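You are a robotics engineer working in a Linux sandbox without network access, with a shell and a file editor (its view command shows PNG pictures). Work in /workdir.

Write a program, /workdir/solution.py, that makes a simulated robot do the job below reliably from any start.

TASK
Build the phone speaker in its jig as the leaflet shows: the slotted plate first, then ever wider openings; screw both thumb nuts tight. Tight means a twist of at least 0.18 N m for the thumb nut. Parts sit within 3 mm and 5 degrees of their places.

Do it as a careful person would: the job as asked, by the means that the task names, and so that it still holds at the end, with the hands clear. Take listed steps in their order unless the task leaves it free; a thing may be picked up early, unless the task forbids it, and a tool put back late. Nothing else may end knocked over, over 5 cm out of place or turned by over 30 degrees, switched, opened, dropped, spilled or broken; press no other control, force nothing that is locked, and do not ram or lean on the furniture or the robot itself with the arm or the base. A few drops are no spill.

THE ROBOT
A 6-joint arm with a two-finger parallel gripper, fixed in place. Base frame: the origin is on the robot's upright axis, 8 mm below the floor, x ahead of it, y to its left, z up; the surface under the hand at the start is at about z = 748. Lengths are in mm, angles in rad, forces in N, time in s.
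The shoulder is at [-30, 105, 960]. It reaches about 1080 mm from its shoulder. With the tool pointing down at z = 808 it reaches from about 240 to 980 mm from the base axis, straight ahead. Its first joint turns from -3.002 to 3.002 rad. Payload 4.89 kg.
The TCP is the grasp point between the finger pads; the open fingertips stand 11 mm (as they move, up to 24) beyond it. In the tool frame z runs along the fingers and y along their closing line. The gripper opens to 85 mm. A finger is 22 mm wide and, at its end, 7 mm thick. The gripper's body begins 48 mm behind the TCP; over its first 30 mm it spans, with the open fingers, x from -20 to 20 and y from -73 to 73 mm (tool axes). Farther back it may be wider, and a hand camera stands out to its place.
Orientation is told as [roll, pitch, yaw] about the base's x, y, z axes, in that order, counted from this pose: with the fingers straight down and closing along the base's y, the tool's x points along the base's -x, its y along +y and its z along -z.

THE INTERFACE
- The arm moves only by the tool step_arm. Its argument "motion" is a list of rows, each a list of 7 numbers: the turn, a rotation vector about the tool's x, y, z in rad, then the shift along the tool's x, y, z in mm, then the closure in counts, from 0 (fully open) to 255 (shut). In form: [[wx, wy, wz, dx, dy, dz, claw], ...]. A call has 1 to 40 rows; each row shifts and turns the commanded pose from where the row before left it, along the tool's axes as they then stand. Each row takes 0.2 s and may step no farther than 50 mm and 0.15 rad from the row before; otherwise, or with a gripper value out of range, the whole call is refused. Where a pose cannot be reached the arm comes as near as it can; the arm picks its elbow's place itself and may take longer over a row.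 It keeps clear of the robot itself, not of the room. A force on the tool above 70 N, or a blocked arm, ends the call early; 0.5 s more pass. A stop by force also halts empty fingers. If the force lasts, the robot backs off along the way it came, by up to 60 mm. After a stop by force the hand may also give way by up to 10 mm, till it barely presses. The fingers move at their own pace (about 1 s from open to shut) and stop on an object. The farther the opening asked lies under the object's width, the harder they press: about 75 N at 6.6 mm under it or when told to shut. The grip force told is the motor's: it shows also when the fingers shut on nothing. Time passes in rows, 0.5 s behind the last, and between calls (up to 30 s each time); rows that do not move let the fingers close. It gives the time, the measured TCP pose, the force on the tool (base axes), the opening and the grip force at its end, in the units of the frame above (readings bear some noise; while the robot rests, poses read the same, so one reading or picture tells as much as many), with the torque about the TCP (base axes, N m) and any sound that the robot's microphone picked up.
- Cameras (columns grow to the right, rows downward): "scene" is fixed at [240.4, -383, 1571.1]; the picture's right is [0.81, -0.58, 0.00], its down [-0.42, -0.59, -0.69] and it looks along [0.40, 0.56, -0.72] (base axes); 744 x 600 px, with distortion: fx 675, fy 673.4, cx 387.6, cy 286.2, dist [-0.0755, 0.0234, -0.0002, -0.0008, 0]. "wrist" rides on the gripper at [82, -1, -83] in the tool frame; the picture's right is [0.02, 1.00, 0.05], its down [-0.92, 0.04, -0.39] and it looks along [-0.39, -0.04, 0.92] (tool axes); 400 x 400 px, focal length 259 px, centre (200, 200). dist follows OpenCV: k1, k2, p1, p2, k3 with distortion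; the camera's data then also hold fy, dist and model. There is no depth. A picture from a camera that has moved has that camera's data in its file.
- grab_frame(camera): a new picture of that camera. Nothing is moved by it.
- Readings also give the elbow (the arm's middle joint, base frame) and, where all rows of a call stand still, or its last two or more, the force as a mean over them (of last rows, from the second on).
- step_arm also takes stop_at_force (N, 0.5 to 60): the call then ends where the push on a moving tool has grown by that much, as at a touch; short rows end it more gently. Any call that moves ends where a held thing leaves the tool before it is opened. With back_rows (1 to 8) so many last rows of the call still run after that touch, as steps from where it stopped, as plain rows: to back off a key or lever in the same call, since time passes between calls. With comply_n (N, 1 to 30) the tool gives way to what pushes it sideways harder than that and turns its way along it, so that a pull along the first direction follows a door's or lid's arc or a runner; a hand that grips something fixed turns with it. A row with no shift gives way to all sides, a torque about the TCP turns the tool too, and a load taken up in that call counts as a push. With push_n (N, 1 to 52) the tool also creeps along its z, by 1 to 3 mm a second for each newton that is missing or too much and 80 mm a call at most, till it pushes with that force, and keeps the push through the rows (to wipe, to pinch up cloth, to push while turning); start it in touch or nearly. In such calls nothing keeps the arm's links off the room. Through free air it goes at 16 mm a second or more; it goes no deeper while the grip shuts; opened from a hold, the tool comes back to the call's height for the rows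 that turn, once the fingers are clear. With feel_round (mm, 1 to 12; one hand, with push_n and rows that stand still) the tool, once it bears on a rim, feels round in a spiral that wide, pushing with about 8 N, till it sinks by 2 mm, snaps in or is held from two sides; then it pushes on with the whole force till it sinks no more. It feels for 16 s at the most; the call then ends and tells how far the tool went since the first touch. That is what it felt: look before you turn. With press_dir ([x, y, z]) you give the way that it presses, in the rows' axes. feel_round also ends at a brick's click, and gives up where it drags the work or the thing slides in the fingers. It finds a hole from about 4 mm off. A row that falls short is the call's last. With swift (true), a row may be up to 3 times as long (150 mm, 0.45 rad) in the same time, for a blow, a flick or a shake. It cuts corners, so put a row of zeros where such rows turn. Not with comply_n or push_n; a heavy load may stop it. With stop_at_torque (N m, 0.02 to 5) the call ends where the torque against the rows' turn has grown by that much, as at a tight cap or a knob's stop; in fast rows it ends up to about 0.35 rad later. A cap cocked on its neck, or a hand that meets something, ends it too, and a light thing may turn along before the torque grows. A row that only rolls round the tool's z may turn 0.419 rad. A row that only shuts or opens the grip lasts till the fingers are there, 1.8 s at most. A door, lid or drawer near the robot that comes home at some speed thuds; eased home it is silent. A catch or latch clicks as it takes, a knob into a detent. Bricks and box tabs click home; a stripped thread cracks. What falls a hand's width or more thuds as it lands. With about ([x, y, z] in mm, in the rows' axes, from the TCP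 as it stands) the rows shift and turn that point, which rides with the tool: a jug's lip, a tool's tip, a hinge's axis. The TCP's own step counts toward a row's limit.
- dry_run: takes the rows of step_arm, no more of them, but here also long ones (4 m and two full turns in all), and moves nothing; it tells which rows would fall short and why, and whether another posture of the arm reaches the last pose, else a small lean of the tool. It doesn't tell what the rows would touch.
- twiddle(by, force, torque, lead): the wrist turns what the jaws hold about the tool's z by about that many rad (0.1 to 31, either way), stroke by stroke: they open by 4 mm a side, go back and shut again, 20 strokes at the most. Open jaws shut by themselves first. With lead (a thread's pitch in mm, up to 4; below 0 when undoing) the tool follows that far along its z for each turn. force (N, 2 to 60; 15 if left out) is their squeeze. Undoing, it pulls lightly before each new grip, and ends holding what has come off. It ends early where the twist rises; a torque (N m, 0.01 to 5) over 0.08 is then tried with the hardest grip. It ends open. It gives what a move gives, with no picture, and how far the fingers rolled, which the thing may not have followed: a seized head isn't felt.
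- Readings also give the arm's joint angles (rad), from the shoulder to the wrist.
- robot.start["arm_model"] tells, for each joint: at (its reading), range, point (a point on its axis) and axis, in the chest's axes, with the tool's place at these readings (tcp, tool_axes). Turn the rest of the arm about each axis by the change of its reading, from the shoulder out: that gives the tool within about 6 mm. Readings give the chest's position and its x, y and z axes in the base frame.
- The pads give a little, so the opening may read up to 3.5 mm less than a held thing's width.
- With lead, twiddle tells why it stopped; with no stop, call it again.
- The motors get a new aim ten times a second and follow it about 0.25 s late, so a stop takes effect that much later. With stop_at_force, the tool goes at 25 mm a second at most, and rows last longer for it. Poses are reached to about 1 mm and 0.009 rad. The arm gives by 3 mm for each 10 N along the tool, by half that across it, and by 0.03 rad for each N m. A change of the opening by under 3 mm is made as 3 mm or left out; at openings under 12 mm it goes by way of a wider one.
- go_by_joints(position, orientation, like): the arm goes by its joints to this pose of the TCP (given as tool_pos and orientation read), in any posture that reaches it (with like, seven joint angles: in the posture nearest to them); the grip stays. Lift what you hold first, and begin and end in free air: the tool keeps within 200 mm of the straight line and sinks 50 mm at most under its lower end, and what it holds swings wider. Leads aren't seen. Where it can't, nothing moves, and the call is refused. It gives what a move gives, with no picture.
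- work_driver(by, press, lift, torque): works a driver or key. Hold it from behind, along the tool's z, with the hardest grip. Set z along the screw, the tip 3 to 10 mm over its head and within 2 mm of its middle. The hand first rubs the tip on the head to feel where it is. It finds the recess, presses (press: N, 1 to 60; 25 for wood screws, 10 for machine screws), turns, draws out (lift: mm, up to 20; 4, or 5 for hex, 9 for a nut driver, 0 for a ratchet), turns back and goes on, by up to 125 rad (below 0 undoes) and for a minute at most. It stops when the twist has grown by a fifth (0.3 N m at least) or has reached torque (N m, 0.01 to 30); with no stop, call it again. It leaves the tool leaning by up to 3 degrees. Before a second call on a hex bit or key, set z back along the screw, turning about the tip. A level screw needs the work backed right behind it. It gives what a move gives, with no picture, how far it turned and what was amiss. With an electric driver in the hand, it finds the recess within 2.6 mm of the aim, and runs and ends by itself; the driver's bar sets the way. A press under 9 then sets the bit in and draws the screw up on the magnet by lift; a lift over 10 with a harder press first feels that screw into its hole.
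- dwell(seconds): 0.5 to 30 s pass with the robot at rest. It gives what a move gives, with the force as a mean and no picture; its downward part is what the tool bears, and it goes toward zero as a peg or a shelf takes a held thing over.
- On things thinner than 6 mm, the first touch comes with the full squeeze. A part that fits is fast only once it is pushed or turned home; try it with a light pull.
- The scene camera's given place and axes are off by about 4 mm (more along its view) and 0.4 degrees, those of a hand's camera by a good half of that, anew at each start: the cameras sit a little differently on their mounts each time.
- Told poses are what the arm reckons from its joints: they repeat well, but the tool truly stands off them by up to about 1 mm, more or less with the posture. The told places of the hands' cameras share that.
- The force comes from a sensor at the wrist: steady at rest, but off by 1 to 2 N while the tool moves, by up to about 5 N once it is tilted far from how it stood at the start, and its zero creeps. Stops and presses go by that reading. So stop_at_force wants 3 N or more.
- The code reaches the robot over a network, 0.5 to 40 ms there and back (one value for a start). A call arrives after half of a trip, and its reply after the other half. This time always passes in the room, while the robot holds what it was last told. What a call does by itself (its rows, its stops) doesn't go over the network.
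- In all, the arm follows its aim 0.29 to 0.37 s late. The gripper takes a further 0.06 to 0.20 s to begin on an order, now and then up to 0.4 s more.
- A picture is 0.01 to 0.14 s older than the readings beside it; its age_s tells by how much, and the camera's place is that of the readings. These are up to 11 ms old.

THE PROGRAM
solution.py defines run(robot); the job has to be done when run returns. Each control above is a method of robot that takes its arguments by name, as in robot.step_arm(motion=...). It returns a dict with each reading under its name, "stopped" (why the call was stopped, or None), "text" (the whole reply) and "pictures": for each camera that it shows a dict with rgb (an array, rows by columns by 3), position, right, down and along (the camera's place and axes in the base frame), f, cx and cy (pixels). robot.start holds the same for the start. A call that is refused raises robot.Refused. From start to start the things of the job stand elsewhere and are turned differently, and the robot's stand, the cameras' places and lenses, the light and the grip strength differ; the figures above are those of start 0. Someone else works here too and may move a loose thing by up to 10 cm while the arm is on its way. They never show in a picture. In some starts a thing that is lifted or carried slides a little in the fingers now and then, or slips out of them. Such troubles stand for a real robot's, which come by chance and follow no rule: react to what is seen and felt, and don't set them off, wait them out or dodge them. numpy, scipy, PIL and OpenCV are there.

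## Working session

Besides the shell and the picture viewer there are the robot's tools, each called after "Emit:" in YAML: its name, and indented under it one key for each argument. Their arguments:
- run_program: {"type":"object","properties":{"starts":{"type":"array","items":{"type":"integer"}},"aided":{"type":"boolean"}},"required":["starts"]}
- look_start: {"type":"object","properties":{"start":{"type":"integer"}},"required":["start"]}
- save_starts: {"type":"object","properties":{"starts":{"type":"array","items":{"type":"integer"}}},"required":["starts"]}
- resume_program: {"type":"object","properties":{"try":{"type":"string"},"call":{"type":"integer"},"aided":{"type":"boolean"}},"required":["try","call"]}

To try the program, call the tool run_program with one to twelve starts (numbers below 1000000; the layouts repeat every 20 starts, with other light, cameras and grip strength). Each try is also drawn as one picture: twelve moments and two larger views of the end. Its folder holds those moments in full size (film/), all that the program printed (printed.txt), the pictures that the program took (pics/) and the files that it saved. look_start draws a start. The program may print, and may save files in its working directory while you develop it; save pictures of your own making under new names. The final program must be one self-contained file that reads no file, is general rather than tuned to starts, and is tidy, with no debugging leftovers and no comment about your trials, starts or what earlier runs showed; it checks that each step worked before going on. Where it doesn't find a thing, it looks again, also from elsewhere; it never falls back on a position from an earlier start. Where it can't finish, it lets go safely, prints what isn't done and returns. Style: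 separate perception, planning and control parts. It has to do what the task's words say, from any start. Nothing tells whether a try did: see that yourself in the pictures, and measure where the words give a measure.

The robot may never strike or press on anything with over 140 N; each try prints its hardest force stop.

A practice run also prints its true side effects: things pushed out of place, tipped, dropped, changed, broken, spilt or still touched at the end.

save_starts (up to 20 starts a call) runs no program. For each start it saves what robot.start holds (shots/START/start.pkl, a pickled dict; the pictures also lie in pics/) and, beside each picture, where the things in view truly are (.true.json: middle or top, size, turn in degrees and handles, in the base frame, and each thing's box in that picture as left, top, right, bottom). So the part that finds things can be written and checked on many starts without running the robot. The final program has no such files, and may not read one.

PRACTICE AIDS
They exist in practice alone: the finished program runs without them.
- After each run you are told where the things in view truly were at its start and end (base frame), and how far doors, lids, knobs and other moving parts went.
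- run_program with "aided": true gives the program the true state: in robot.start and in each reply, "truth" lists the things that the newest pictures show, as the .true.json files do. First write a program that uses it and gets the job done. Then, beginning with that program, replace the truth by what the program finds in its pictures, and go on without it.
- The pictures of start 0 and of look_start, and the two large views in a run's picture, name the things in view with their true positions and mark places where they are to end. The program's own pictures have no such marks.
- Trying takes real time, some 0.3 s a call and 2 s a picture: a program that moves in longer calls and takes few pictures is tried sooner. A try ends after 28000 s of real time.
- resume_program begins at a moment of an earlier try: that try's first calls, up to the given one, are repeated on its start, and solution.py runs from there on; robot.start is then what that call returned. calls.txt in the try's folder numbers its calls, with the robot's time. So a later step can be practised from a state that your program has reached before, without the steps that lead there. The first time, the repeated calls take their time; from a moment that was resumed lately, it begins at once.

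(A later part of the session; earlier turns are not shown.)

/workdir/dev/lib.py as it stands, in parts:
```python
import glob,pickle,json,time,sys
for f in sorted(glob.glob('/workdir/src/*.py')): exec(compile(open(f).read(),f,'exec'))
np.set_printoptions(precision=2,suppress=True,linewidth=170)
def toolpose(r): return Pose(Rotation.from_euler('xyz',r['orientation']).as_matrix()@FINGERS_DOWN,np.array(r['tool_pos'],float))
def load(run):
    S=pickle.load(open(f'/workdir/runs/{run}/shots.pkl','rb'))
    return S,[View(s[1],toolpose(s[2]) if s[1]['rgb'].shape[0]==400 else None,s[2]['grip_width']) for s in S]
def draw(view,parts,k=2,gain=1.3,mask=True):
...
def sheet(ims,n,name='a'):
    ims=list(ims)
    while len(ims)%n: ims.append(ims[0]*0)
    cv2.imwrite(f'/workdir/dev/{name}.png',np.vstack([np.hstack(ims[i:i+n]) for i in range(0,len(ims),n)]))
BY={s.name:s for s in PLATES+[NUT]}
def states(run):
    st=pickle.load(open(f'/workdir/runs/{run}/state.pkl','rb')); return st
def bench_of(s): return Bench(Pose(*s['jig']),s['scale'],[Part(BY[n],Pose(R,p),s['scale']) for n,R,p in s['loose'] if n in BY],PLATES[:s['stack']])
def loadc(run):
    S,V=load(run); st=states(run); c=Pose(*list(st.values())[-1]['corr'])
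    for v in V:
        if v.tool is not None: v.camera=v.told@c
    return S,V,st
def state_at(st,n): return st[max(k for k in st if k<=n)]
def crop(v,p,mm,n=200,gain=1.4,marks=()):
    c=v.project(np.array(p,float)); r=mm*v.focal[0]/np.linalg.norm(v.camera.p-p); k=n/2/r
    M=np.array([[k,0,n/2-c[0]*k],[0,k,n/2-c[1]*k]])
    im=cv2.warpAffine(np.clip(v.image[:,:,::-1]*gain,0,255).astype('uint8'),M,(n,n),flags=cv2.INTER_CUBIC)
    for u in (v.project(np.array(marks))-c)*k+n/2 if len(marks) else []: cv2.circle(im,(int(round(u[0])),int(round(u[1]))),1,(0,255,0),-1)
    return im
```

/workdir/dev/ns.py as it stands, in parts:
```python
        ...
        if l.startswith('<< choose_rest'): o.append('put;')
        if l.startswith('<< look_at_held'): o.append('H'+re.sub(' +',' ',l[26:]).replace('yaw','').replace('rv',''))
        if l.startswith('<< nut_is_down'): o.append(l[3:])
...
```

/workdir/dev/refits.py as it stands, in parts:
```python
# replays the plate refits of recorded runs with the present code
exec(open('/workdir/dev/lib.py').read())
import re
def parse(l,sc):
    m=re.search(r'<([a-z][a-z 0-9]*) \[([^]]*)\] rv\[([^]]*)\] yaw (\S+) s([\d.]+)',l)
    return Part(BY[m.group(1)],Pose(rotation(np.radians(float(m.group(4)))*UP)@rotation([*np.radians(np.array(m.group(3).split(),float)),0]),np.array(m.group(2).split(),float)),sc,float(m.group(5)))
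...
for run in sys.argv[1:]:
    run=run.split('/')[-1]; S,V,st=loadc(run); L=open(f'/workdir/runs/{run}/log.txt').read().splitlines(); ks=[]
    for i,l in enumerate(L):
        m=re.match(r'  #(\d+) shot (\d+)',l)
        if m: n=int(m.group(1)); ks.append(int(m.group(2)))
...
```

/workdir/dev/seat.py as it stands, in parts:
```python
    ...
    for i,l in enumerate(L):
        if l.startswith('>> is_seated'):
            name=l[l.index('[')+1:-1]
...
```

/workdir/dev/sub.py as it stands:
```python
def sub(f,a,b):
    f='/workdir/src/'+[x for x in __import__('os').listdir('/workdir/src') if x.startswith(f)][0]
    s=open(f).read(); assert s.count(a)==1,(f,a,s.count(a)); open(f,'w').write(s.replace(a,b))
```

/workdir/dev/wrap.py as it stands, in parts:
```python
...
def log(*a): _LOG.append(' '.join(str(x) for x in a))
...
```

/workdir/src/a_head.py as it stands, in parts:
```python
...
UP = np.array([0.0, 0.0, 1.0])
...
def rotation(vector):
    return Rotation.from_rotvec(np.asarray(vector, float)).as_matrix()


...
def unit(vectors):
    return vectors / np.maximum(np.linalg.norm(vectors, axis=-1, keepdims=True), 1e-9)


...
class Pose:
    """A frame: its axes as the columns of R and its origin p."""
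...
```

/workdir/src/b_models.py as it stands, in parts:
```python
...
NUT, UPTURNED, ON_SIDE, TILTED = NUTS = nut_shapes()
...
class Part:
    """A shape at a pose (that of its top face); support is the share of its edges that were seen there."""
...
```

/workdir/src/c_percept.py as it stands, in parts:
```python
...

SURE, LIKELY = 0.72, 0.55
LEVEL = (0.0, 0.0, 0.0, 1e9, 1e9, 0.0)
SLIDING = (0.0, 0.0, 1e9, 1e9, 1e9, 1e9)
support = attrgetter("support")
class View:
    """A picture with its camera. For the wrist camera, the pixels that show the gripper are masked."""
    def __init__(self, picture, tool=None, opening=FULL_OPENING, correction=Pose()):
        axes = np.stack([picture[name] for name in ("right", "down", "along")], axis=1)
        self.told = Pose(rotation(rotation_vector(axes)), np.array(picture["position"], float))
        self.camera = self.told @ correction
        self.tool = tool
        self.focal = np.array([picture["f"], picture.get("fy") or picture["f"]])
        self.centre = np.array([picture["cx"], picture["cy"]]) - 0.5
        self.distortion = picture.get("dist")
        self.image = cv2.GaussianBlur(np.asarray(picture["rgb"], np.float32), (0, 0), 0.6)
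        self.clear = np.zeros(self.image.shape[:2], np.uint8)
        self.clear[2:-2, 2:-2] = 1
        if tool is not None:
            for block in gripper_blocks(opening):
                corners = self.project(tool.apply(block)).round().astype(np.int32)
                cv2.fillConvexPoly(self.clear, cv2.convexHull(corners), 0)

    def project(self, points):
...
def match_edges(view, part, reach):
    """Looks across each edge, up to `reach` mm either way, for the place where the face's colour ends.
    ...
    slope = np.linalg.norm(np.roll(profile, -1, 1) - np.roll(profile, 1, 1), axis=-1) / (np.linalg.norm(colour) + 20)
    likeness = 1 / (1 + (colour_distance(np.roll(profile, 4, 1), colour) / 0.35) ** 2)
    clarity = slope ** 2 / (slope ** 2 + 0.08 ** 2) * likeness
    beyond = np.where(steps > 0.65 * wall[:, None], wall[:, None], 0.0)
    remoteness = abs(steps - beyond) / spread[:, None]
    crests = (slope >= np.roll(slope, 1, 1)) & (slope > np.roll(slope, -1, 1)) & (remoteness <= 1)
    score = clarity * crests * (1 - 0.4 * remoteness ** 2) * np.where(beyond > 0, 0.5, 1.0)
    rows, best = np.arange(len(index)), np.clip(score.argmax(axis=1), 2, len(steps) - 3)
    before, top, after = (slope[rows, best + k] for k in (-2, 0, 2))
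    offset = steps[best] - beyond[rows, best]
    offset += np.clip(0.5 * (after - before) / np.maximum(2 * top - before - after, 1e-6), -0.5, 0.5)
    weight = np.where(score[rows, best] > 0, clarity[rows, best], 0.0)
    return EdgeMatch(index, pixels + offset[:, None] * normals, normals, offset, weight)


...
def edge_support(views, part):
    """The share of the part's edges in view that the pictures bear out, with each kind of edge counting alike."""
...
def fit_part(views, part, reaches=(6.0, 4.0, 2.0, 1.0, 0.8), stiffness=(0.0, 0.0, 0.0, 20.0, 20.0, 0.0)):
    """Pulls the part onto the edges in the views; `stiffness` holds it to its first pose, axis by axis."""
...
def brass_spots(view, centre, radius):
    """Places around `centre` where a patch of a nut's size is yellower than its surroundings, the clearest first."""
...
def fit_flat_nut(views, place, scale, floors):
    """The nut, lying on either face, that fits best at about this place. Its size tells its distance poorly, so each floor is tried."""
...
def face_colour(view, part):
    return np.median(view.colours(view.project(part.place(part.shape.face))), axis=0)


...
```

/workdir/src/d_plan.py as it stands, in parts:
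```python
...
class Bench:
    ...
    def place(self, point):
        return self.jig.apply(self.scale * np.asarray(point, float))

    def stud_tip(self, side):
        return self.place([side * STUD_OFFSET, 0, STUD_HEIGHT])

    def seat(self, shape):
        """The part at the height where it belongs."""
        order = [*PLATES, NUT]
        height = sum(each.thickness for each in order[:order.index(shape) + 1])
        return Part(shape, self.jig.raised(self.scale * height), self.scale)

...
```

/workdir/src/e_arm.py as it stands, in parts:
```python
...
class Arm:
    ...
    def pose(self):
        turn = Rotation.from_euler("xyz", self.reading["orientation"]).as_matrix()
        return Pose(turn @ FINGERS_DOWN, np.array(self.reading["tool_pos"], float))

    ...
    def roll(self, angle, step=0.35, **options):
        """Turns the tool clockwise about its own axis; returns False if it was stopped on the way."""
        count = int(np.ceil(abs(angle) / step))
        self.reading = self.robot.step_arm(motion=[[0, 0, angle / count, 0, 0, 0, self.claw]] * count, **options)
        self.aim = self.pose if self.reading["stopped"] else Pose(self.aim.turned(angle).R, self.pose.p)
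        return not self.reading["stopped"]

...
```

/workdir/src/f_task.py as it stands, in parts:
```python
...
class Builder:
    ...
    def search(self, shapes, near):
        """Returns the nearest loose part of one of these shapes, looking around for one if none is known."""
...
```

View /workdir/runs/028_start103/film.png

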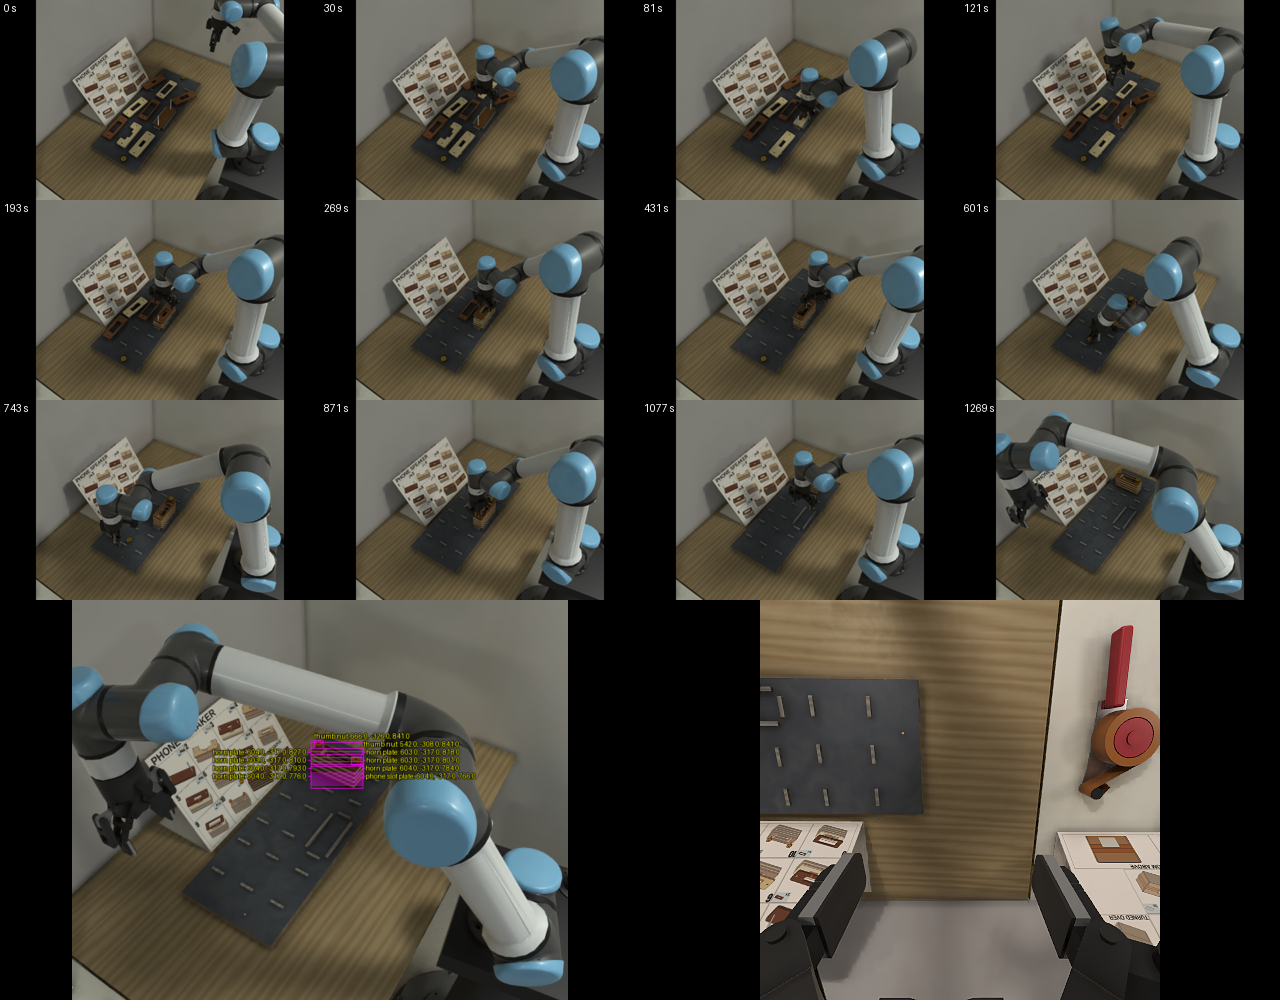

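```bash
cd /workdir && L=runs/028_start103/log.txt; n=$(grep -n ">> tighten_nut" $L | head -1| cut -d: -f1); sed -n "$((n-8)),$((n+22))p" $L | cut -c1-200 | grep -v ">> refit\|tumbled"; echo; L=runs/028_start102/log.txt; n=$(grep -n ">> add_nut" $L | head -1| cut -d: -f1); sed -n "$n,\$p" $L | grep "shot\|<< refit\|<< grip" | cut -c1-150 | head -40; echo; tail -16 runs/028_start100/log.txt | cut -c1-330
```

```text
  #508 t889.9 step1  p[539.0,-37.7,860.6] o[0.0,0.002,3.068] F[-0.3,-1.0,0.2] T[0.13,-0.06,0.0] w32.8 g0.0 mean force: [-0.25,-0.85,1.04]
<< start_thread None 
>> nut_is_on [-1]
  #509 t898.5 step40  p[486.3,5.0,891.3] o[-0.002,0.002,1.709] F[-0.1,-1.1,0.5] T[0.13,-0.02,-0.02] w32.8 g0.0 
  #510 t900.8 step8  p[477.0,11.9,890.9] o[0.002,0.002,2.482] F[0.1,-1.1,0.0] T[0.13,0.01,-0.01] w33.2 g0.6 mean force: [0.38,-0.98,0.03]
  #511 shot 141 wrist
<< nut_is_on True 
<< add_nut None 
>> tighten_nut [1]
>> nut_is_on [1]
  #512 t903.1 step8  p[475.2,-98.9,891.0] o[0.004,-0.002,2.232] F[0.6,-0.2,0.3] T[0.0,0.1,-0.01] w32.8 g0.0 mean force: [0.41,-0.91,0.31]
  #513 shot 142 wrist
<< nut_is_on False 
<< tighten_nut None 
>> add_nut [1]
>> measure_stud [1 2.23]
  #514 t904.7 step5  p[475.5,-99.0,881.8] o[0.005,-0.002,2.232] F[0.3,-0.6,1.1] T[0.06,0.04,0.0] w32.8 g0.1 
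  #515 shot 143 wrist
<< find_stud [ 522.96 -162.88  837.64] moved [ 0.7 -0.3  0. ]
<< measure_stud None 
>> search [[thumb nut upturned thumb nut thumb nut on its side tilted thumb nut] [ 485.7  -440.66  760.21]]
>> look_for [[thumb nut upturned thumb nut thumb nut on its side tilted thumb nut] [ 485.7  -440.66  760.21]]
  #516 t910.4 step24  p[538.2,-455.1,991.9] o[0.0,0.154,-0.135] F[-0.1,-0.9,0.5] T[0.11,-0.01,0.01] w85.2 g0.1 mean force: [0.23,-1.05,0.46]
  #517 shot 144 wrist
<< look_for None 
>> look_for [[thumb nut upturned thumb nut thumb nut on its side tilted thumb nut] [ 531.94 -527.61  760.21]]
  #518 t912.7 step7  p[584.4,-542.2,991.7] o[0.0,0.154,-0.133] F[-0.2,-1.4,0.3] T[0.19,-0.04,-0.03] w85.2 g0.0 mean force: [0.11,-1.57,0.42]
  #519 shot 145 wrist
<< look_for None 
>> look_for [[thumb nut upturned thumb nut thumb nut on its side tilted thumb nut] [ 557.7  -331.71  760.21]]

  #286 shot 72 wrist
  #288 shot 73 wrist
<< refit <thumb nut [ 652.91 -425.26  762.51] rv[0. 0.] yaw -0.00 s0.73> 
  #290 shot 74 wrist
<< refit <tilted thumb nut [ 650.08 -423.7   763.98] rv[ -0.   -34.87] yaw -29.34 s0.96> 
<< grip <tilted thumb nut [ 1.02  0.   14.27] rv[-0.05 11.66] yaw -179.90 s0.96> 
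  #297 shot 75 wrist
  #303 shot 76 wrist
  #305 shot 77 wrist
  #307 shot 78 wrist
  #309 shot 79 wrist
  #311 shot 80 wrist
<< refit <thumb nut [ 724.89 -336.12  762.51] rv[-0.  0.] yaw -0.00 s0.78> 
  #313 shot 81 wrist
<< refit <tilted thumb nut [ 722.05 -334.69  764.3 ] rv[ 0.   36.15] yaw 149.92 s0.98> 
<< grip <tilted thumb nut [ 1.31  0.   14.23] rv[ -0.09 -11.74] yaw 0.07 s0.98> 
  #319 shot 82 wrist
  #325 shot 83 wrist
  #327 shot 84 wrist
  #329 shot 85 wrist
  #331 shot 86 wrist
  #333 shot 87 wrist
<< refit <thumb nut [ 725.97 -338.07  762.51] rv[0. 0.] yaw -0.00 s0.77> 
  #335 shot 88 wrist
<< refit <tilted thumb nut [ 723.81 -335.89  763.67] rv[ -0.   -36.87] yaw -49.34 s0.98> 
<< grip <tilted thumb nut [ 1.76  0.01 14.51] rv[ 0.08 12.29] yaw -179.77 s0.98> 
  #344 shot 89 wrist
  #350 shot 90 wrist
  #352 shot 91 wrist
  #354 shot 92 wrist
  #356 shot 93 wrist
  #358 shot 94 wrist
<< refit <thumb nut [ 728.43 -337.77  762.51] rv[-0.  0.] yaw -0.00 s0.75> 
  #360 shot 95 wrist
<< refit <tilted thumb nut [ 725.57 -336.27  764.02] rv[ -0.   -36.49] yaw -30.47 s0.98> 
<< grip <tilted thumb nut [ 1.98  0.01 14.57] rv[ 0.13 11.96] yaw -179.62 s0.98> 
  #366 shot 96 wrist
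  #372 shot 97 wrist
  #374 shot 98 wrist
  #376 shot 99 wrist

>> put_down [<upturned thumb nut [-3.83 -0.   17.12] rv[-24.77 -13.71] yaw -116.88 s0.80>]
  #409 t695.0 step18  p[690.9,375.7,946.0] o[-0.009,0.148,0.227] F[0.1,-0.4,-0.8] T[0.04,0.06,-0.01] w24.0 g32.2 mean force: [-0.24,-0.17,-0.35]
  #410 shot 110 wrist
<< choose_rest <[692.7  392.11 791.35] rv[  0.   -54.43] yaw -76.94> 
  #411 t700.0 step21  p[692.1,392.1,933.4] o[0.002,0.956,1.794] F[1.9,-2.4,-1.2] T[0.02,0.21,-0.03] w24.0 g32.4 mean force: [2.11,-2.07,-1.08]
  #412 t708.0 step40 {'stop_at_force': 5} p[692.1,393.2,793.5] o[0.002,0.956,1.794] F[1.7,-0.8,-0.7] T[-0.1,0.19,-0.02] w24.0 g31.4 stopped in row 37: the force on the tool changed by as much as was asked; the commanded pose now lies on the row's line,as far along as the tool got
  #413 t709.1 step1  p[692.1,393.2,793.5] o[0.002,0.956,1.794] F[1.5,-1.5,-0.5] T[-0.02,0.2,0.0] w32.9 g0.0 mean force: [1.53,-1.37,-0.77]
  #414 t710.6 step4  p[691.8,393.3,914.1] o[0.002,0.955,1.794] F[1.1,-2.4,0.0] T[0.1,0.17,0.05] w32.9 g0.1 
>> look_for [[thumb nut upturned thumb nut thumb nut on its side tilted thumb nut] [692.1 393.2 793.5]]
  #415 t713.7 step21  p[711.0,400.4,948.8] o[-0.04,0.668,1.222] F[0.5,-0.2,-0.4] T[-0.1,0.11,0.04] w84.8 g0.1 out of reach,approached as far as the arm can: row 9 (row 9: joint 3 at its end (1 is at the shoulder); short by 9.0 mm and 0.105 rad)
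!! look_for FAILED a place is out of the arm's reach
!! put_down FAILED a place is out of the arm's reach
!! add_nut FAILED a place is out of the arm's reach
  #416 t714.6 step1  p[711.0,400.3,948.7] o[-0.04,0.668,1.222] F[0.4,-0.2,-1.0] T[-0.14,0.12,0.06] w84.8 g0.1 mean force: [0.71,-0.21,-0.5]
  #417 t716.3 step5  p[637.8,358.6,1099.0] o[-0.04,0.668,1.222] F[1.1,0.0,-0.2] T[-0.11,0.17,-0.02] w84.8 g0.0 
real 856.5860631465912
```

```bash
cd /workdir && cat > /tmp/v.py <<'E'
exec(open('/workdir/dev/lib.py').read())
ims=[]
S,V,st=loadc('028_start103')
for k in (141,142):
    b=bench_of(state_at(st,S[k][0]-1)); tip=b.stud_tip(-1 if k==141 else 1)
    nut=fit_part([V[k]],Part(NUT,Pose(p=tip+10*UP),b.scale),(4.,2.,1.,.8),LEVEL)
    print(nut.pose.p-tip,nut.support,brass_spots(V[k],nut.pose.p,12.),face_colour(V[k],nut),face_colour(V[k],b.seat(PLATES[-1])))
    ims+=[crop(V[k],tip,30,300,1.8),crop(V[k],tip,30,300,1.8,marks=nut.place(nut.shape.points))]
S,V,st=loadc('028_start102')
b=bench_of(state_at(st,S[74][0]))
for ks in ([73],[73,74],[74]):
    nut=fit_flat_nut([V[k] for k in ks],np.array([652.5,-424.5,760]),b.scale,b.floors); print(ks,nut.shape.name,nut.pose.p,nut.support,b.scale,[edge_support([V[k]],nut) for k in ks])
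    if len(ks)==2: 
        for k in ks: ims+=[crop(V[k],nut.pose.p,25,300,1.5),crop(V[k],nut.pose.p,25,300,1.5,marks=nut.place(nut.shape.points))]
        free=fit_part([V[k] for k in ks],nut,(2.,1.,.8),LEVEL); print(free.pose.p,free.support)
print([t for t in S[74][3] if 'nut' in t['name']])
sheet(ims,4)
E
python /tmp/v.py
```

```text
[ 0.07  0.13 10.91] 0.9 [array([538.66, -39.77, 848.55])] [73.44 54.17  1.18] [50.66 41.1  23.98]
[ 0.56 -0.42 10.97] 0.65 [array([ 522.82, -163.  ,  848.61])] [79.9  59.17  1.04] [58.92 37.61 16.32]
[73] thumb nut [ 652.91 -425.23  762.51] 0.7166666666666667 0.9858252800746721 [0.7166666666666667]
[73, 74] thumb nut [ 653.05 -425.06  762.51] 0.6166666666666667 0.9858252800746721 [0.6833333333333332, 0.5499999999999999]
[ 652.83 -425.1   762.94] 0.6916666666666668
[74] thumb nut [ 653.1  -424.92  762.51] 0.5666666666666667 0.9858252800746721 [0.5666666666666667]
[{'name': 'thumb nut', 'centre': [726.0, 195.0, 756.0], 'size': [26.0, 26.0, 14.0], 'yaw': -66.0, 'tilt': 0, 'foot_top_z': [749.0, 763.0]}, {'name': 'thumb nut', 'centre': [652.0, -424.0, 756.0], 'size': [26.0, 26.0, 14.0], 'yaw': -26.0, 'tilt': 0, 'foot_top_z': [749.0, 763.0]}]
```

View /workdir/dev/a.png

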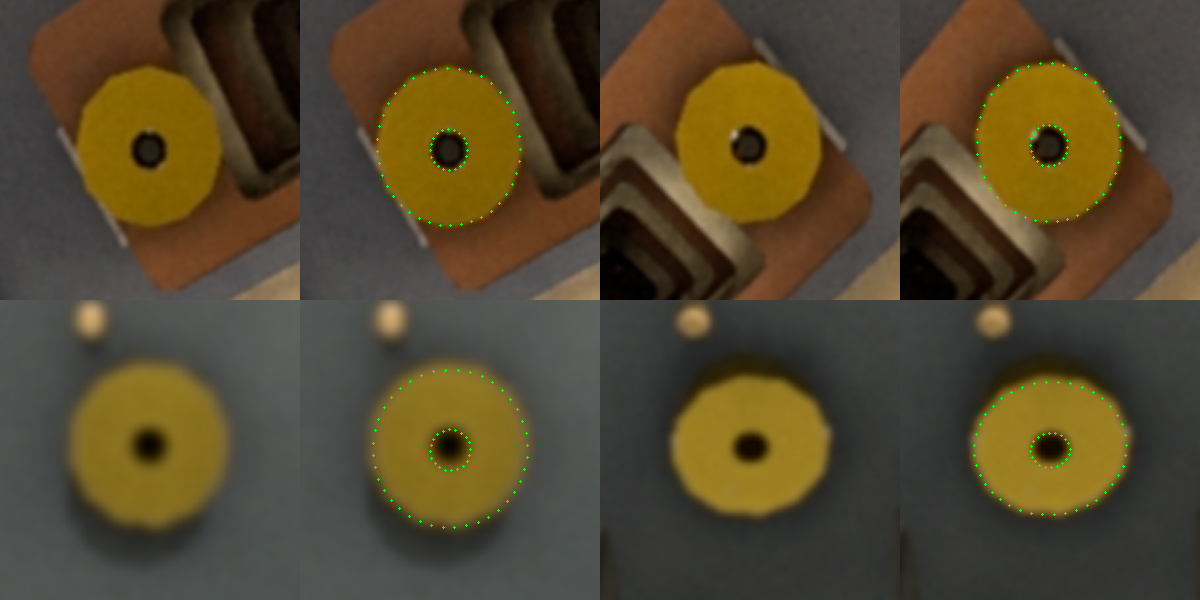

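```bash
cd /workdir && cat > dev/nutsize.py <<'E'
exec(open('/workdir/dev/lib.py').read())
import re
for run in sys.argv[1:]:
    run=run.split('/')[-1]
    try: S,V,st=loadc(run)
    except Exception: continue
    L=open(f'runs/{run}/log.txt').read().split('\n'); out=[]; ws=[]
    first=True
    for i,l in enumerate(L):
        m=re.match(r'  #(\d+) shot (\d+)',l)
        if m: k=int(m.group(2))
        kind=None
        if l.startswith('<< nut_is_on True'): kind='on'
        if l.startswith('<< refit <thumb nut ['): kind='lo' if '[.]' in ''.join(x for x in L[i-3:i] if '>> refit' in x) else 'hv'
        if not kind or sum(o[0]==kind for o in out)>=1: continue
        b=bench_of(state_at(st,S[k][0])); v=V[k]
        if kind=='on':
            tip=min((b.stud_tip(s) for s in (1,-1)),key=lambda t:np.linalg.norm(t-v.camera.p)); p=tip+b.scale*11.4*UP
        else: p=np.array(l[l.index('[')+1:l.index(']')].split(),float)
        nut=fit_part([v],Part(NUT,Pose(p=p),b.scale),(4.,2.,1.5),SLIDING)
        m=match_edges(v,nut,1.5); pts=nut.place(NUT.points[m.index]); 
        ppm=((v.project(pts+0.1*NUT.normals[m.index])-v.project(pts))*m.normals).sum(1)/0.1
        sec=NUT.section[m.index]; mm=m.offset/ppm
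        out.append((kind,f"{kind} s{nut.support:.2f} R{np.median(mm[sec==0]):+.2f}±{np.std(mm[sec==0]):.2f} bore{-np.median(mm[sec==2]):+.2f}±{np.std(mm[sec==2]):.2f}"))
    if out: print(run,f"{b.scale:.3f}",' | '.join(o[1] for o in sorted(out)))
E
python dev/nutsize.py runs/012_* runs/015_* runs/016_* runs/017_* runs/025_* runs/028_*; grep -n "<< survey\|<< size_f" runs/028_start102/log.txt | cut -c1-120; grep -n -B8 "<< survey" runs/028_start102/log.txt | cut -c1-200 | head -8
```

```text
012_start104 0.990 hv s0.98 R+0.21±0.17 bore-0.28±0.10 | lo s1.00 R+0.10±0.18 bore-0.40±0.19 | on s0.98 R+0.02±0.14 bore-0.21±0.12
012_start105 0.955 hv s1.00 R+0.08±0.15 bore-0.11±0.11 | lo s1.00 R+0.05±0.17 bore-0.15±0.13 | on s1.00 R+0.16±0.14 bore-0.07±0.15
012_start106 0.985 hv s0.97 R+0.20±0.21 bore-0.21±0.12 | lo s1.00 R+0.11±0.19 bore-0.41±0.10 | on s0.97 R+0.21±0.14 bore-0.18±0.16
012_start108 0.974 hv s0.92 R+0.34±0.24 bore-0.39±0.23 | lo s1.00 R+0.13±0.19 bore-0.57±0.14 | on s0.92 R+0.10±0.23 bore-0.21±0.27
012_start109 0.934 hv s0.98 R+0.20±0.16 bore-0.31±0.11 | lo s1.00 R+0.05±0.16 bore-0.50±0.11 | on s1.00 R+0.03±0.18 bore-0.21±0.09
012_start110 1.000 hv s0.92 R+0.28±0.19 bore-0.52±0.16 | lo s0.90 R+0.22±0.26 bore-0.60±0.21 | on s0.92 R+0.02±0.17 bore-0.30±0.12
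012_start111 0.925 hv s0.97 R+0.30±0.20 bore-0.35±0.13 | lo s1.00 R+0.10±0.19 bore-0.54±0.07 | on s0.98 R-0.00±0.12 bore-0.24±0.11
015_start120 0.981 hv s1.00 R+0.06±0.19 bore-0.10±0.35 | lo s1.00 R+0.02±0.17 bore-0.25±0.13 | on s0.98 R+0.06±0.14 bore-0.08±0.14
015_start121 0.978 hv s1.00 R+0.26±0.15 bore-0.34±0.12 | lo s1.00 R+0.13±0.19 bore-0.58±0.19 | on s0.92 R+0.07±0.18 bore-0.20±0.13
015_start122 0.984 hv s0.77 R+0.30±0.26 bore-0.44±0.23 | lo s0.93 R+0.15±0.21 bore-0.58±0.21 | on s1.00 R+0.02±0.14 bore-0.26±0.05
015_start123 0.941 hv s1.00 R+0.27±0.15 bore-0.30±0.10 | lo s0.98 R+0.10±0.24 bore-0.44±0.18 | on s0.98 R+0.09±0.15 bore-0.20±0.08
016_start124 0.991 hv s1.00 R+0.09±0.13 bore-0.17±0.10 | lo s1.00 R+0.05±0.15 bore-0.30±0.11 | on s1.00 R+0.01±0.14 bore-0.09±0.06
016_start125 0.955 hv s0.98 R+0.26±0.18 bore-0.36±0.14 | lo s1.00 R+0.08±0.19 bore-0.56±0.14 | on s1.00 R+0.04±0.13 bore-0.20±0.08
016_start126 0.987 hv s0.95 R+0.33±0.22 bore-0.31±0.13 | lo s1.00 R+0.11±0.19 bore-0.52±0.13 | on s0.95 R+0.25±0.16 bore-0.17±0.20
016_start127 0.999 hv s1.00 R+0.10±0.24 bore-0.39±0.07 | lo s1.00 R+0.16±0.28 bore-0.50±0.12 | on s0.98 R-0.01±0.17 bore-0.20±0.19
017_start128 0.976 hv s1.00 R+0.30±0.16 bore-0.37±0.15 | lo s0.97 R+0.18±0.23 bore-0.63±0.12 | on s1.00 R+0.22±0.18 bore-0.19±0.23
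017_start129 0.933 hv s0.68 R+0.27±0.32 bore-0.64±0.34 | lo s0.85 R+0.13±0.21 bore-0.81±0.31 | on s1.00 R+0.01±0.16 bore-0.29±0.06
017_start130 0.935 hv s1.00 R+0.04±0.13 bore-0.10±0.09 | lo s1.00 R+0.02±0.17 bore-0.15±0.13 | on s1.00 R+0.16±0.13 bore-0.02±0.06
017_start131 0.926 hv s0.97 R+0.38±0.23 bore-0.41±0.19 | lo s0.98 R+0.09±0.27 bore-0.54±0.21 | on s0.97 R-0.00±0.16 bore-0.24±0.25
017_start132 0.981 hv s0.97 R+0.22±0.16 bore-0.38±0.13 | lo s0.93 R+0.14±0.18 bore-0.46±0.18 | on s0.87 R+0.01±0.16 bore-0.25±0.18
017_start133 0.967 hv s1.00 R+0.06±0.16 bore-0.07±0.07 | lo s1.00 R+0.03±0.14 bore-0.11±0.12 | on s1.00 R-0.00±0.14 bore-0.17±0.12
025_start120 0.982 hv s0.97 R+0.02±0.30 bore-0.03±0.10 | lo s1.00 R+0.01±0.15 bore-0.15±0.11 | on s0.97 R+0.18±0.15 bore-0.06±0.28
025_start121 0.977 hv s1.00 R+0.25±0.17 bore-0.30±0.14 | lo s1.00 R+0.12±0.19 bore-0.47±0.17 | on s0.97 R-0.00±0.17 bore-0.23±0.04
025_start124 0.990 hv s1.00 R+0.21±0.16 bore-0.26±0.10 | lo s0.95 R+0.08±0.25 bore-0.35±0.12 | on s0.95 R+0.03±0.25 bore-0.20±0.11
025_start125 0.954 hv s0.97 R+0.29±0.20 bore-0.34±0.14 | lo s0.98 R+0.10±0.25 bore-0.50±0.14 | on s0.93 R+0.16±0.17 bore-0.23±0.09
025_start134 0.966 hv s0.90 R+0.25±0.22 bore-0.53±0.23 | lo s0.98 R+0.13±0.19 bore-0.64±0.24 | on s0.93 R+0.07±0.13 bore-0.28±0.19
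025_start135 0.984 hv s0.90 R+0.25±0.17 bore-0.54±0.17 | lo s0.83 R+0.18±0.23 bore-0.85±0.28 | on s0.98 R-0.01±0.17 bore-0.29±0.07
028_start100 0.981 hv s0.88 R+0.27±0.21 bore-0.37±0.18 | lo s0.87 R+0.22±0.22 bore-0.73±0.27 | on s0.95 R+0.05±0.19 bore-0.24±0.08
028_start101 0.977 hv s0.87 R+0.31±0.27 bore-0.45±0.27 | lo s0.90 R+0.08±0.32 bore-0.63±0.30 | on s0.93 R+0.02±0.17 bore-0.24±0.25
028_start102 0.986 hv s0.65 R+0.39±0.41 bore-0.70±0.38 | lo s0.72 R+0.21±0.35 bore-0.78±0.40
028_start103 0.941 hv s0.83 R+0.22±0.14 bore-0.36±0.09 | lo s0.80 R+0.10±0.23 bore-0.53±0.25 | on s0.88 R+0.02±0.13 bore-0.19±0.07
12:<< size_factor 1.03 
24:<< survey <bench [ 628.08 -105.13  760.54] rv[0. 0.] yaw -98.01 L157.73 [<horn plate 6 [ 707.36 -313.45  765.2 ] rv[-
16-  #14 shot 7 wrist
17-  #15 t30.9 step4  p[627.7,-104.3,814.4] o[0.004,0.0,1.43] F[-0.6,0.3,-0.1] T[-0.04,-0.08,0.0] w25.7 g0.0 
18-  #16 t32.4 step4 {'stop_at_force': 4} p[628.0,-104.2,794.3] o[0.004,0.0,1.43] F[-0.2,0.6,0.4] T[-0.09,-0.03,0.0] w25.7 g0.1 
19-  #17 t35.5 step20 {'stop_at_force': 4} p[628.3,-104.5,785.0] o[0.004,0.0,1.43] F[0.3,0.1,0.8] T[-0.01,0.05,-0.01] w25.7 g0.0 stopped in row 13: the force on the tool changed by as much as was aske
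20-  #18 t36.6 step2  p[627.6,-104.9,824.1] o[0.004,0.0,1.43] F[-0.2,0.1,-0.8] T[-0.01,-0.03,-0.02] w25.7 g0.1 
21-  #19 t37.9 step3  p[627.7,-105.1,897.1] o[0.004,0.0,1.43] F[0.1,0.4,-0.5] T[-0.06,0.03,-0.02] w25.7 g0.0 
22-<< fit_tumbled_nut <thumb nut on its side [ 932.06 -219.76  727.97] rv[ -0.   -17.87] yaw -129.41 s0.53> 
23-<< fit_tumbled_nut <thumb nut on its side [ 870.37 -247.1   810.33] rv[0.   0.23] yaw 4.09 s0.93> 
```

```bash
cd /workdir && cp -r src bak/src_028 && python - <<'E'
exec(open('dev/sub.py').read())
sub('c','''    before, top, after = (slope[rows, best + k] for k in (-2, 0, 2))
    offset = steps[best] - beyond[rows, best]
''','''    linear = np.linalg.norm(np.roll(profile ** GAMMA, -1, 1) - np.roll(profile ** GAMMA, 1, 1), axis=-1)
    crest = best
    for _ in range(4):
        crest = np.clip(crest - 1 + np.argmax([linear[rows, crest + k] for k in (-1, 0, 1)], axis=0), 2, len(steps) - 3)
    before, top, after = (linear[rows, crest + k] for k in (-2, 0, 2))
    offset = steps[crest] - beyond[rows, best]
''')
sub('c','SURE, LIKELY = 0.72, 0.55\n','SURE, LIKELY = 0.72, 0.55\nGAMMA = 2.2\n')
sub('c','''        self.image = cv2.GaussianBlur(np.asarray(picture["rgb"], np.float32), (0, 0), 0.6)''','''        self.image = cv2.GaussianBlur(np.asarray(picture["rgb"], np.float32) ** GAMMA, (0, 0), 0.6) ** (1 / GAMMA)''')
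E
python dev/nutsize.py runs/012_start11* runs/017_* runs/025_* runs/028_*
```

```text
012_start110 1.000 hv s1.00 R+0.01±0.11 bore-0.09±0.05 | lo s0.98 R-0.00±0.15 bore-0.20±0.06 | on s0.98 R-0.01±0.15 bore-0.07±0.11
012_start111 0.925 hv s0.98 R+0.08±0.26 bore-0.04±0.05 | lo s1.00 R-0.01±0.16 bore-0.16±0.09 | on s0.98 R-0.02±0.12 bore-0.05±0.06
017_start128 0.976 hv s1.00 R+0.04±0.13 bore-0.09±0.05 | lo s1.00 R+0.06±0.18 bore-0.15±0.08 | on s0.98 R+0.20±0.16 bore-0.02±0.27
017_start129 0.933 hv s1.00 R+0.06±0.12 bore-0.19±0.10 | lo s1.00 R-0.02±0.09 bore-0.27±0.14 | on s0.93 R-0.01±0.21 bore-0.07±0.05
017_start130 0.935 hv s1.00 R+0.02±0.13 bore-0.05±0.03 | lo s1.00 R-0.00±0.14 bore-0.06±0.04 | on s0.95 R+0.16±0.18 bore+0.01±0.11
017_start131 0.926 hv s0.98 R+0.10±0.29 bore-0.10±0.05 | lo s0.98 R+0.02±0.20 bore-0.12±0.10 | on s0.98 R+0.01±0.14 bore-0.05±0.17
017_start132 0.981 hv s0.97 R+0.04±0.12 bore-0.10±0.05 | lo s0.93 R+0.03±0.13 bore-0.10±0.10 | on s0.90 R+0.01±0.18 bore-0.09±0.17
017_start133 0.967 hv s0.98 R+0.03±0.24 bore-0.02±0.21 | lo s1.00 R-0.00±0.09 bore-0.06±0.30 | on s0.98 R-0.01±0.15 bore-0.04±0.17
025_start120 0.982 hv s0.85 R-0.01±0.42 bore-0.01±0.18 | lo s0.90 R+0.01±0.22 bore-0.06±0.40 | on s0.92 R+0.13±0.29 bore-0.01±0.26
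025_start121 0.977 hv s1.00 R+0.05±0.11 bore-0.06±0.06 | lo s1.00 R+0.00±0.12 bore-0.09±0.05 | on s0.98 R-0.03±0.16 bore-0.04±0.05
025_start124 0.990 hv s1.00 R+0.05±0.13 bore-0.04±0.04 | lo s0.97 R+0.01±0.33 bore-0.08±0.07 | on s0.97 R+0.03±0.20 bore-0.04±0.09
025_start125 0.954 hv s1.00 R+0.06±0.12 bore-0.06±0.05 | lo s1.00 R+0.03±0.16 bore-0.11±0.06 | on s0.95 R+0.06±0.20 bore-0.03±0.09
025_start134 0.966 hv s1.00 R+0.03±0.11 bore-0.10±0.10 | lo s0.98 R-0.02±0.09 bore-0.18±0.05 | on s0.92 R+0.04±0.21 bore-0.07±0.06
025_start135 0.984 hv s1.00 R+0.06±0.14 bore-0.11±0.06 | lo s0.97 R-0.00±0.11 bore-0.30±0.13 | on s0.95 R+0.01±0.23 bore-0.05±0.05
028_start100 0.981 hv s0.98 R-0.01±0.13 bore-0.08±0.08 | lo s0.80 R+0.00±0.14 bore-0.22±0.13 | on s0.95 R+0.03±0.29 bore-0.04±0.06
028_start101 0.977 hv s1.00 R+0.10±0.11 bore-0.10±0.09 | lo s0.98 R+0.02±0.27 bore-0.13±0.12 | on s0.98 R-0.00±0.23 bore-0.14±0.15
028_start102 0.986 hv s1.00 R+0.05±0.12 bore-0.19±0.10 | lo s1.00 R+0.02±0.11 bore-0.18±0.08
028_start103 0.941 hv s0.60 R+0.04±0.11 bore-0.06±0.05 | lo s0.60 R+0.02±0.17 bore-0.09±0.09 | on s0.85 R-0.01±0.20 bore-0.02±0.03
```

```bash
cd /workdir && cat > dev/mkcases.py <<'E'
# collects fitting cases from recorded runs
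exec(open('/workdir/dev/lib.py').read())
import re
def parse(l,flip=False):
    m=re.search(r'<([a-z][a-z 0-9]*) \[([^]]*)\] rv\[([^]]*)\] yaw (\S+) s([\d.]+)',l)
    R=rotation(np.radians(float(m.group(4)))*UP)@rotation([*np.radians(np.array(m.group(3).split(),float)),0])
    return m.group(1),R@np.diag([1,-1,-1.]) if flip else R,np.array(m.group(2).split(),float)
C={}
for run in sys.argv[1:]:
    run=run.split('/')[-1]
    try: S=pickle.load(open(f'/workdir/runs/{run}/shots.pkl','rb')); st=states(run)
    except Exception: continue
    L=open(f'runs/{run}/log.txt').read().split('\n'); ks=[]; c=[]
    for i,l in enumerate(L):
        m=re.match(r'  #(\d+) shot (\d+)',l)
        if m: ks.append(int(m.group(2))); n=int(m.group(1))
        if l.startswith('<< nut_is_on True'):
            b=bench_of(state_at(st,n)); tip=min((b.stud_tip(s) for s in (1,-1)),key=lambda t:np.linalg.norm(t-S[ks[-1]][1]['position']))
            c.append(('on',ks[-1:],'thumb nut',np.eye(3),tip+10*UP))
        if l.startswith('<< refit <'):
            q=next(x for x in L[i::-1] if x.startswith('>> refit')); nv=q[:q.index('<')].count('.'); name,R,p=parse(l)
            if name=='thumb nut' or (run=='028_start102' and 'nut' in name): c.append((f'nut{min(nv,2)}',ks[-nv:],'thumb nut',np.eye(3),p))
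            elif name=='upturned thumb nut': c.append(('upt',ks[-nv:],name,R,p))
            elif 'nut' in name: c.append(('tumbled',ks[-nv:],name,R,p))
            else: c.append((f'plate{min(nv,2)}',ks[-nv:],name,R,p))
        if l.startswith('<< look_at_held'):
            name,R,p=parse(l,True); P=toolpose(S[ks[-1]][2])@Pose(R,p); c.append(('heldnut' if 'nut' in name else 'held',ks[-1:],name,P.R,P.p))
        if l.startswith('>> is_seated'): name_s=l[l.index('[')+1:-1]
        if l.startswith('<< is_seated True'):
            P=bench_of(state_at(st,n-1)).seat(BY[name_s]).pose; c.append(('seat',ks[-1:],name_s,P.R,P.p))
    keep=[]
    for kind in {x[0] for x in c}:
        a=[x for x in c if x[0]==kind]; keep+=a[::max(1,len(a)//4)][:5]
    C[run]=keep
pickle.dump(C,open('dev/cases.pkl','wb')); print(len(C),sum(map(len,C.values())))
E
cat > dev/bench.py <<'E'
import sys,glob
src=sys.argv[1]
exec(open('/workdir/dev/lib.py').read().replace('/workdir/src/',f'/workdir/{src}/'))
C=pickle.load(open('dev/cases.pkl','rb')); O={}
for run,cases in C.items():
    S=pickle.load(open(f'/workdir/runs/{run}/shots.pkl','rb')); st=list(states(run).values())[-1]; corr=Pose(*st['corr']); b=bench_of(st)
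    for kind,ks,name,R,p in cases:
        vs=[View(S[k][1],toolpose(S[k][2]),S[k][2]['grip_width'],corr) for k in ks]
        if kind in ('nut1','nut2','upt','tumbled'):
            vs=[v for v in vs if unit(v.camera.p-p)[2]>0.6]
            f=fit_flat_nut(vs,p-3*UP,b.scale,b.floors); o=[f.support,float(f.shape.name==name)]
        elif kind=='on': f=fit_part(vs,Part(NUT,Pose(R,p),b.scale),(4.,2.,1.,.8),LEVEL); o=[f.support,f.pose.p[2]-p[2]]
        else:
            f=fit_part(vs,Part(BY[name],Pose(R,p),b.scale),(3.,2.,1.,.8)); o=[edge_support(vs[-1:],f)]
            if 'nut' not in name: o.append(f.support-max(edge_support(vs,replace(f,shape=s)) for s in PLATES if s is not f.shape))
            if kind=='seat': o+=[f.pose.p[2]-p[2],np.degrees(f.pose.tilt)]
        O.setdefault(kind,[]).append((o,run,ks[-1]))
print(src)
for kind in sorted(O):
    A=np.array([o[0] for o in O[kind]]); print(kind,len(A),*[np.percentile(c,[0,5,50,95,100]) for c in A.T],[(r[1:3]+r[-4:],k) for _,r,k in sorted(O[kind],reverse=kind=='tumbled')[:2]])
E
python dev/mkcases.py runs/012_* runs/014_* runs/015_* runs/016_* runs/017_* runs/024_* runs/025_* runs/028_*; export OMP_NUM_THREADS=1; time (python dev/bench.py bak/src_028 > /tmp/o1 & python dev/bench.py src > /tmp/o2; wait); cat /tmp/o1 /tmp/o2
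```

```text
46 1150
bak/src_028
held 186 [0.6  0.8  0.89 0.98 1.  ] [0.06 0.12 0.26 0.35 0.4 ] [('14t116', 25), ('14t118', 27)]
heldnut 27 [0.78 0.79 0.97 1.   1.  ] [('17t129', 61), ('16t127', 122)]
nut1 118 [0.7  0.78 0.98 1.   1.  ] [0. 1. 1. 1. 1.] [('28t102', 136), ('28t100', 75)]
nut2 111 [0.57 0.75 0.95 1.   1.  ] [0. 1. 1. 1. 1.] [('28t102', 152), ('28t102', 74)]
on 52 [0.5  0.88 0.98 1.   1.  ] [-4.25  0.43  1.39  2.87  3.76] [('15t120', 166), ('15t120', 145)]
plate1 195 [0.67 0.8  0.98 1.   1.  ] [0.13 0.21 0.36 0.39 0.4 ] [('14t115', 38), ('12t102', 37)]
plate2 194 [0.72 0.84 0.97 1.   1.  ] [0.16 0.23 0.35 0.38 0.4 ] [('17t129', 47), ('14t114', 54)]
seat 172 [0.68 0.79 0.89 0.94 0.96] [0.12 0.21 0.36 0.39 0.4 ] [-0.44 -0.17  0.64  1.58  2.15] [0.03 0.13 0.46 1.15 4.19] [('17t129', 50), ('28t102', 48)]
tumbled 53 [0.22 0.25 0.35 0.62 1.  ] [0. 0. 0. 0. 0.] [('16t127', 58), ('16t127', 59)]
upt 42 [0.8  0.84 0.93 0.98 0.99] [0. 1. 1. 1. 1.] [('28t100', 109), ('28t100', 108)]
src
held 186 [0.6  0.77 0.87 0.98 1.  ] [0.03 0.1  0.25 0.35 0.44] [('14t116', 25), ('14t118', 27)]
heldnut 27 [0.88 0.92 1.   1.   1.  ] [('17t128', 66), ('25t135', 91)]
nut1 118 [0.55 0.77 1.   1.   1.  ] [0. 1. 1. 1. 1.] [('28t103', 94), ('28t103', 116)]
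nut2 111 [0.6  0.78 1.   1.   1.  ] [0. 1. 1. 1. 1.] [('28t103', 70), ('28t103', 117)]
on 52 [0.47 0.71 0.98 1.   1.  ] [-3.31  0.19  1.1   2.79  3.78] [('15t120', 145), ('15t120', 166)]
plate1 195 [0.7  0.96 1.   1.   1.  ] [0.12 0.27 0.39 0.4  0.4 ] [('14t115', 38), ('12t106', 34)]
plate2 194 [0.72 0.86 0.99 1.   1.  ] [0.16 0.26 0.36 0.4  0.42] [('12t106', 35), ('14t114', 54)]
seat 172 [0.71 0.75 0.88 0.94 0.96] [0.01 0.17 0.37 0.4  0.4 ] [-1.43 -0.79 -0.15  0.66  1.02] [0.02 0.13 0.35 0.67 1.28] [('16t126', 50), ('28t100', 58)]
tumbled 53 [0.24 0.25 0.33 0.74 1.  ] [0. 0. 0. 0. 0.] [('16t127', 59), ('16t127', 58)]
upt 42 [0.8  0.85 0.95 0.99 1.  ] [0. 0. 1. 1. 1.] [('28t103', 122), ('16t125', 113)]
real	0m38.283s
user	1m8.297s
sys	0m1.130s
```

```bash
cd /workdir && export OMP_NUM_THREADS=1; mk(){ rm -rf bak/v$1; cp -r src bak/v$1; python - "$@" <<'E'
import sys
f=f'/workdir/bak/v{sys.argv[1]}/c_percept.py'; s=open(f).read()
for a,b in zip(sys.argv[2::2],sys.argv[3::2]):
    assert a in s,a; s=s.replace(a,b)
open(f,'w').write(s)
E
}
D0='ratio = np.log((colours + 8.0) / (reference + 8.0))'; D1='ratio = np.log((np.maximum(colours, 0.25 * colours.max(axis=-1, keepdims=True)) + 8.0) / (np.maximum(reference, 0.25 * reference.max(axis=-1, keepdims=True)) + 8.0))'
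mk a "$D0" "$D1"
mk b "$D0" "$D1" 'for _ in range(4):
        crest' 'for _ in range(1):
        crest'
mk c "$D0" "$D1" ' ** GAMMA, (0, 0), 0.6) ** (1 / GAMMA)' ', (0, 0), 0.6)'
mk d "$D0" "$D1" 'for _ in range(4):
        crest' 'for _ in range(2):
        crest' 'GAMMA = 2.2' 'GAMMA = 2.0'
for v in "a b" "c d"; do set -- $v; python dev/bench.py bak/v$1 > /tmp/o1 & python dev/bench.py bak/v$2 > /tmp/o2; wait; cat /tmp/o1 /tmp/o2 | sed 's/\[0. [01]. [01]. [01]. [01].\]//' | cut -c1-150; done
```

```text
bak/va
held 186 [0.6  0.77 0.87 0.98 1.  ] [0.03 0.1  0.25 0.35 0.44] [('14t116', 25), ('14t118', 27)]
heldnut 27 [0.88 0.93 1.   1.   1.  ] [('17t128', 66), ('25t135', 91)]
nut1 118 [0.7  0.97 1.   1.   1.  ]  [('28t100', 100), ('16t125', 182)]
nut2 111 [0.81 0.97 1.   1.   1.  ]  [('15t120', 89), ('15t123', 114)]
on 52 [0.47 0.93 0.98 1.   1.  ] [-3.31  0.27  1.17  2.82  3.77] [('15t120', 145), ('15t120', 166)]
plate1 195 [0.7  0.96 1.   1.   1.  ] [0.12 0.27 0.39 0.4  0.4 ] [('14t115', 38), ('12t106', 34)]
plate2 194 [0.72 0.86 0.99 1.   1.  ] [0.16 0.26 0.36 0.4  0.42] [('12t106', 35), ('14t114', 54)]
seat 172 [0.71 0.75 0.88 0.94 0.96] [0.01 0.17 0.37 0.4  0.4 ] [-1.43 -0.79 -0.15  0.66  1.02] [0.02 0.13 0.35 0.67 1.28] [('16t126', 50), ('28t100', 
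tumbled 53 [0.27 0.28 0.35 0.73 1.  ]  [('25t135', 59), ('16t127', 59)]
upt 42 [0.86 0.88 0.98 1.   1.  ]  [('16t125', 113), ('28t100', 108)]
bak/vb
held 186 [0.6  0.77 0.87 0.98 0.99] [0.04 0.11 0.26 0.35 0.44] [('14t116', 25), ('14t118', 27)]
heldnut 27 [0.88 0.95 1.   1.   1.  ] [('17t128', 66), ('25t135', 91)]
nut1 118 [0.7  0.97 1.   1.   1.  ]  [('28t100', 100), ('16t125', 182)]
nut2 111 [0.8  0.97 1.   1.   1.  ]  [('15t120', 89), ('15t123', 114)]
on 52 [0.47 0.97 1.   1.   1.  ] [-3.38  0.25  1.15  2.78  3.81] [('15t120', 145), ('15t120', 166)]
plate1 195 [0.7  0.96 1.   1.   1.  ] [0.12 0.27 0.39 0.4  0.4 ] [('14t115', 38), ('12t104', 50)]
plate2 194 [0.73 0.86 0.99 1.   1.  ] [0.16 0.26 0.36 0.4  0.42] [('12t106', 35), ('14t114', 54)]
seat 172 [0.71 0.76 0.89 0.94 0.96] [0.   0.18 0.37 0.4  0.4 ] [-1.2  -0.79 -0.15  0.66  1.02] [0.01 0.12 0.35 0.68 2.43] [('16t126', 50), ('28t100', 
tumbled 53 [0.28 0.29 0.36 0.73 1.  ]  [('25t135', 59), ('16t127', 59)]
upt 42 [0.86 0.88 0.98 1.   1.  ]  [('16t125', 113), ('28t100', 108)]
bak/vc
held 186 [0.6  0.75 0.86 0.97 0.99] [0.03 0.1  0.25 0.34 0.44] [('14t116', 25), ('14t118', 27)]
heldnut 27 [0.87 0.9  1.   1.   1.  ] [('25t135', 91), ('17t128', 66)]
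nut1 118 [0.63 0.98 1.   1.   1.  ]  [('28t100', 100), ('16t125', 182)]
nut2 111 [0.8  0.97 1.   1.   1.  ]  [('15t120', 89), ('15t120', 84)]
on 52 [0.48 0.92 0.98 1.   1.  ] [-3.46  0.08  1.07  2.6   3.79] [('15t120', 166), ('15t120', 145)]
plate1 195 [0.68 0.91 1.   1.   1.  ] [0.13 0.26 0.39 0.4  0.41] [('14t115', 38), ('12t104', 50)]
plate2 194 [0.7  0.85 0.97 1.   1.  ] [0.16 0.23 0.36 0.41 0.44] [('12t106', 35), ('14t114', 54)]
seat 172 [0.7  0.75 0.88 0.94 0.95] [-0.04  0.17  0.37  0.4   0.4 ] [-1.48 -1.15 -0.56  0.34  0.68] [0.01 0.12 0.4  0.88 1.26] [('14t118', 51), ('16t1
tumbled 53 [0.26 0.28 0.35 0.74 1.  ]  [('25t135', 59), ('16t127', 59)]
upt 42 [0.86 0.87 0.96 1.   1.  ]  [('16t125', 113), ('28t100', 108)]
bak/vd
held 186 [0.6  0.77 0.87 0.97 1.  ] [0.03 0.11 0.25 0.35 0.43] [('14t116', 25), ('14t118', 27)]
heldnut 27 [0.89 0.91 1.   1.   1.  ] [('25t135', 91), ('17t128', 66)]
nut1 118 [0.68 0.97 1.   1.   1.  ]  [('28t100', 100), ('16t125', 182)]
nut2 111 [0.79 0.97 1.   1.   1.  ]  [('15t120', 89), ('15t120', 84)]
on 52 [0.42 0.95 0.98 1.   1.  ] [-3.57  0.35  1.21  2.8   3.83] [('15t120', 145), ('15t120', 166)]
plate1 195 [0.7  0.97 1.   1.   1.  ] [0.13 0.28 0.39 0.4  0.4 ] [('14t115', 38), ('12t106', 34)]
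plate2 194 [0.73 0.86 0.99 1.   1.  ] [0.16 0.26 0.37 0.39 0.42] [('12t106', 35), ('14t114', 54)]
seat 172 [0.69 0.76 0.89 0.94 0.95] [0.   0.18 0.38 0.4  0.4 ] [-0.97 -0.7  -0.03  0.75  1.16] [0.03 0.12 0.33 0.68 1.46] [('28t100', 58), ('14t118', 
tumbled 53 [0.26 0.29 0.36 0.72 1.  ]  [('25t135', 59), ('16t127', 58)]
upt 42 [0.86 0.89 0.96 1.   1.  ]  [('16t125', 113), ('16t127', 76)]
```

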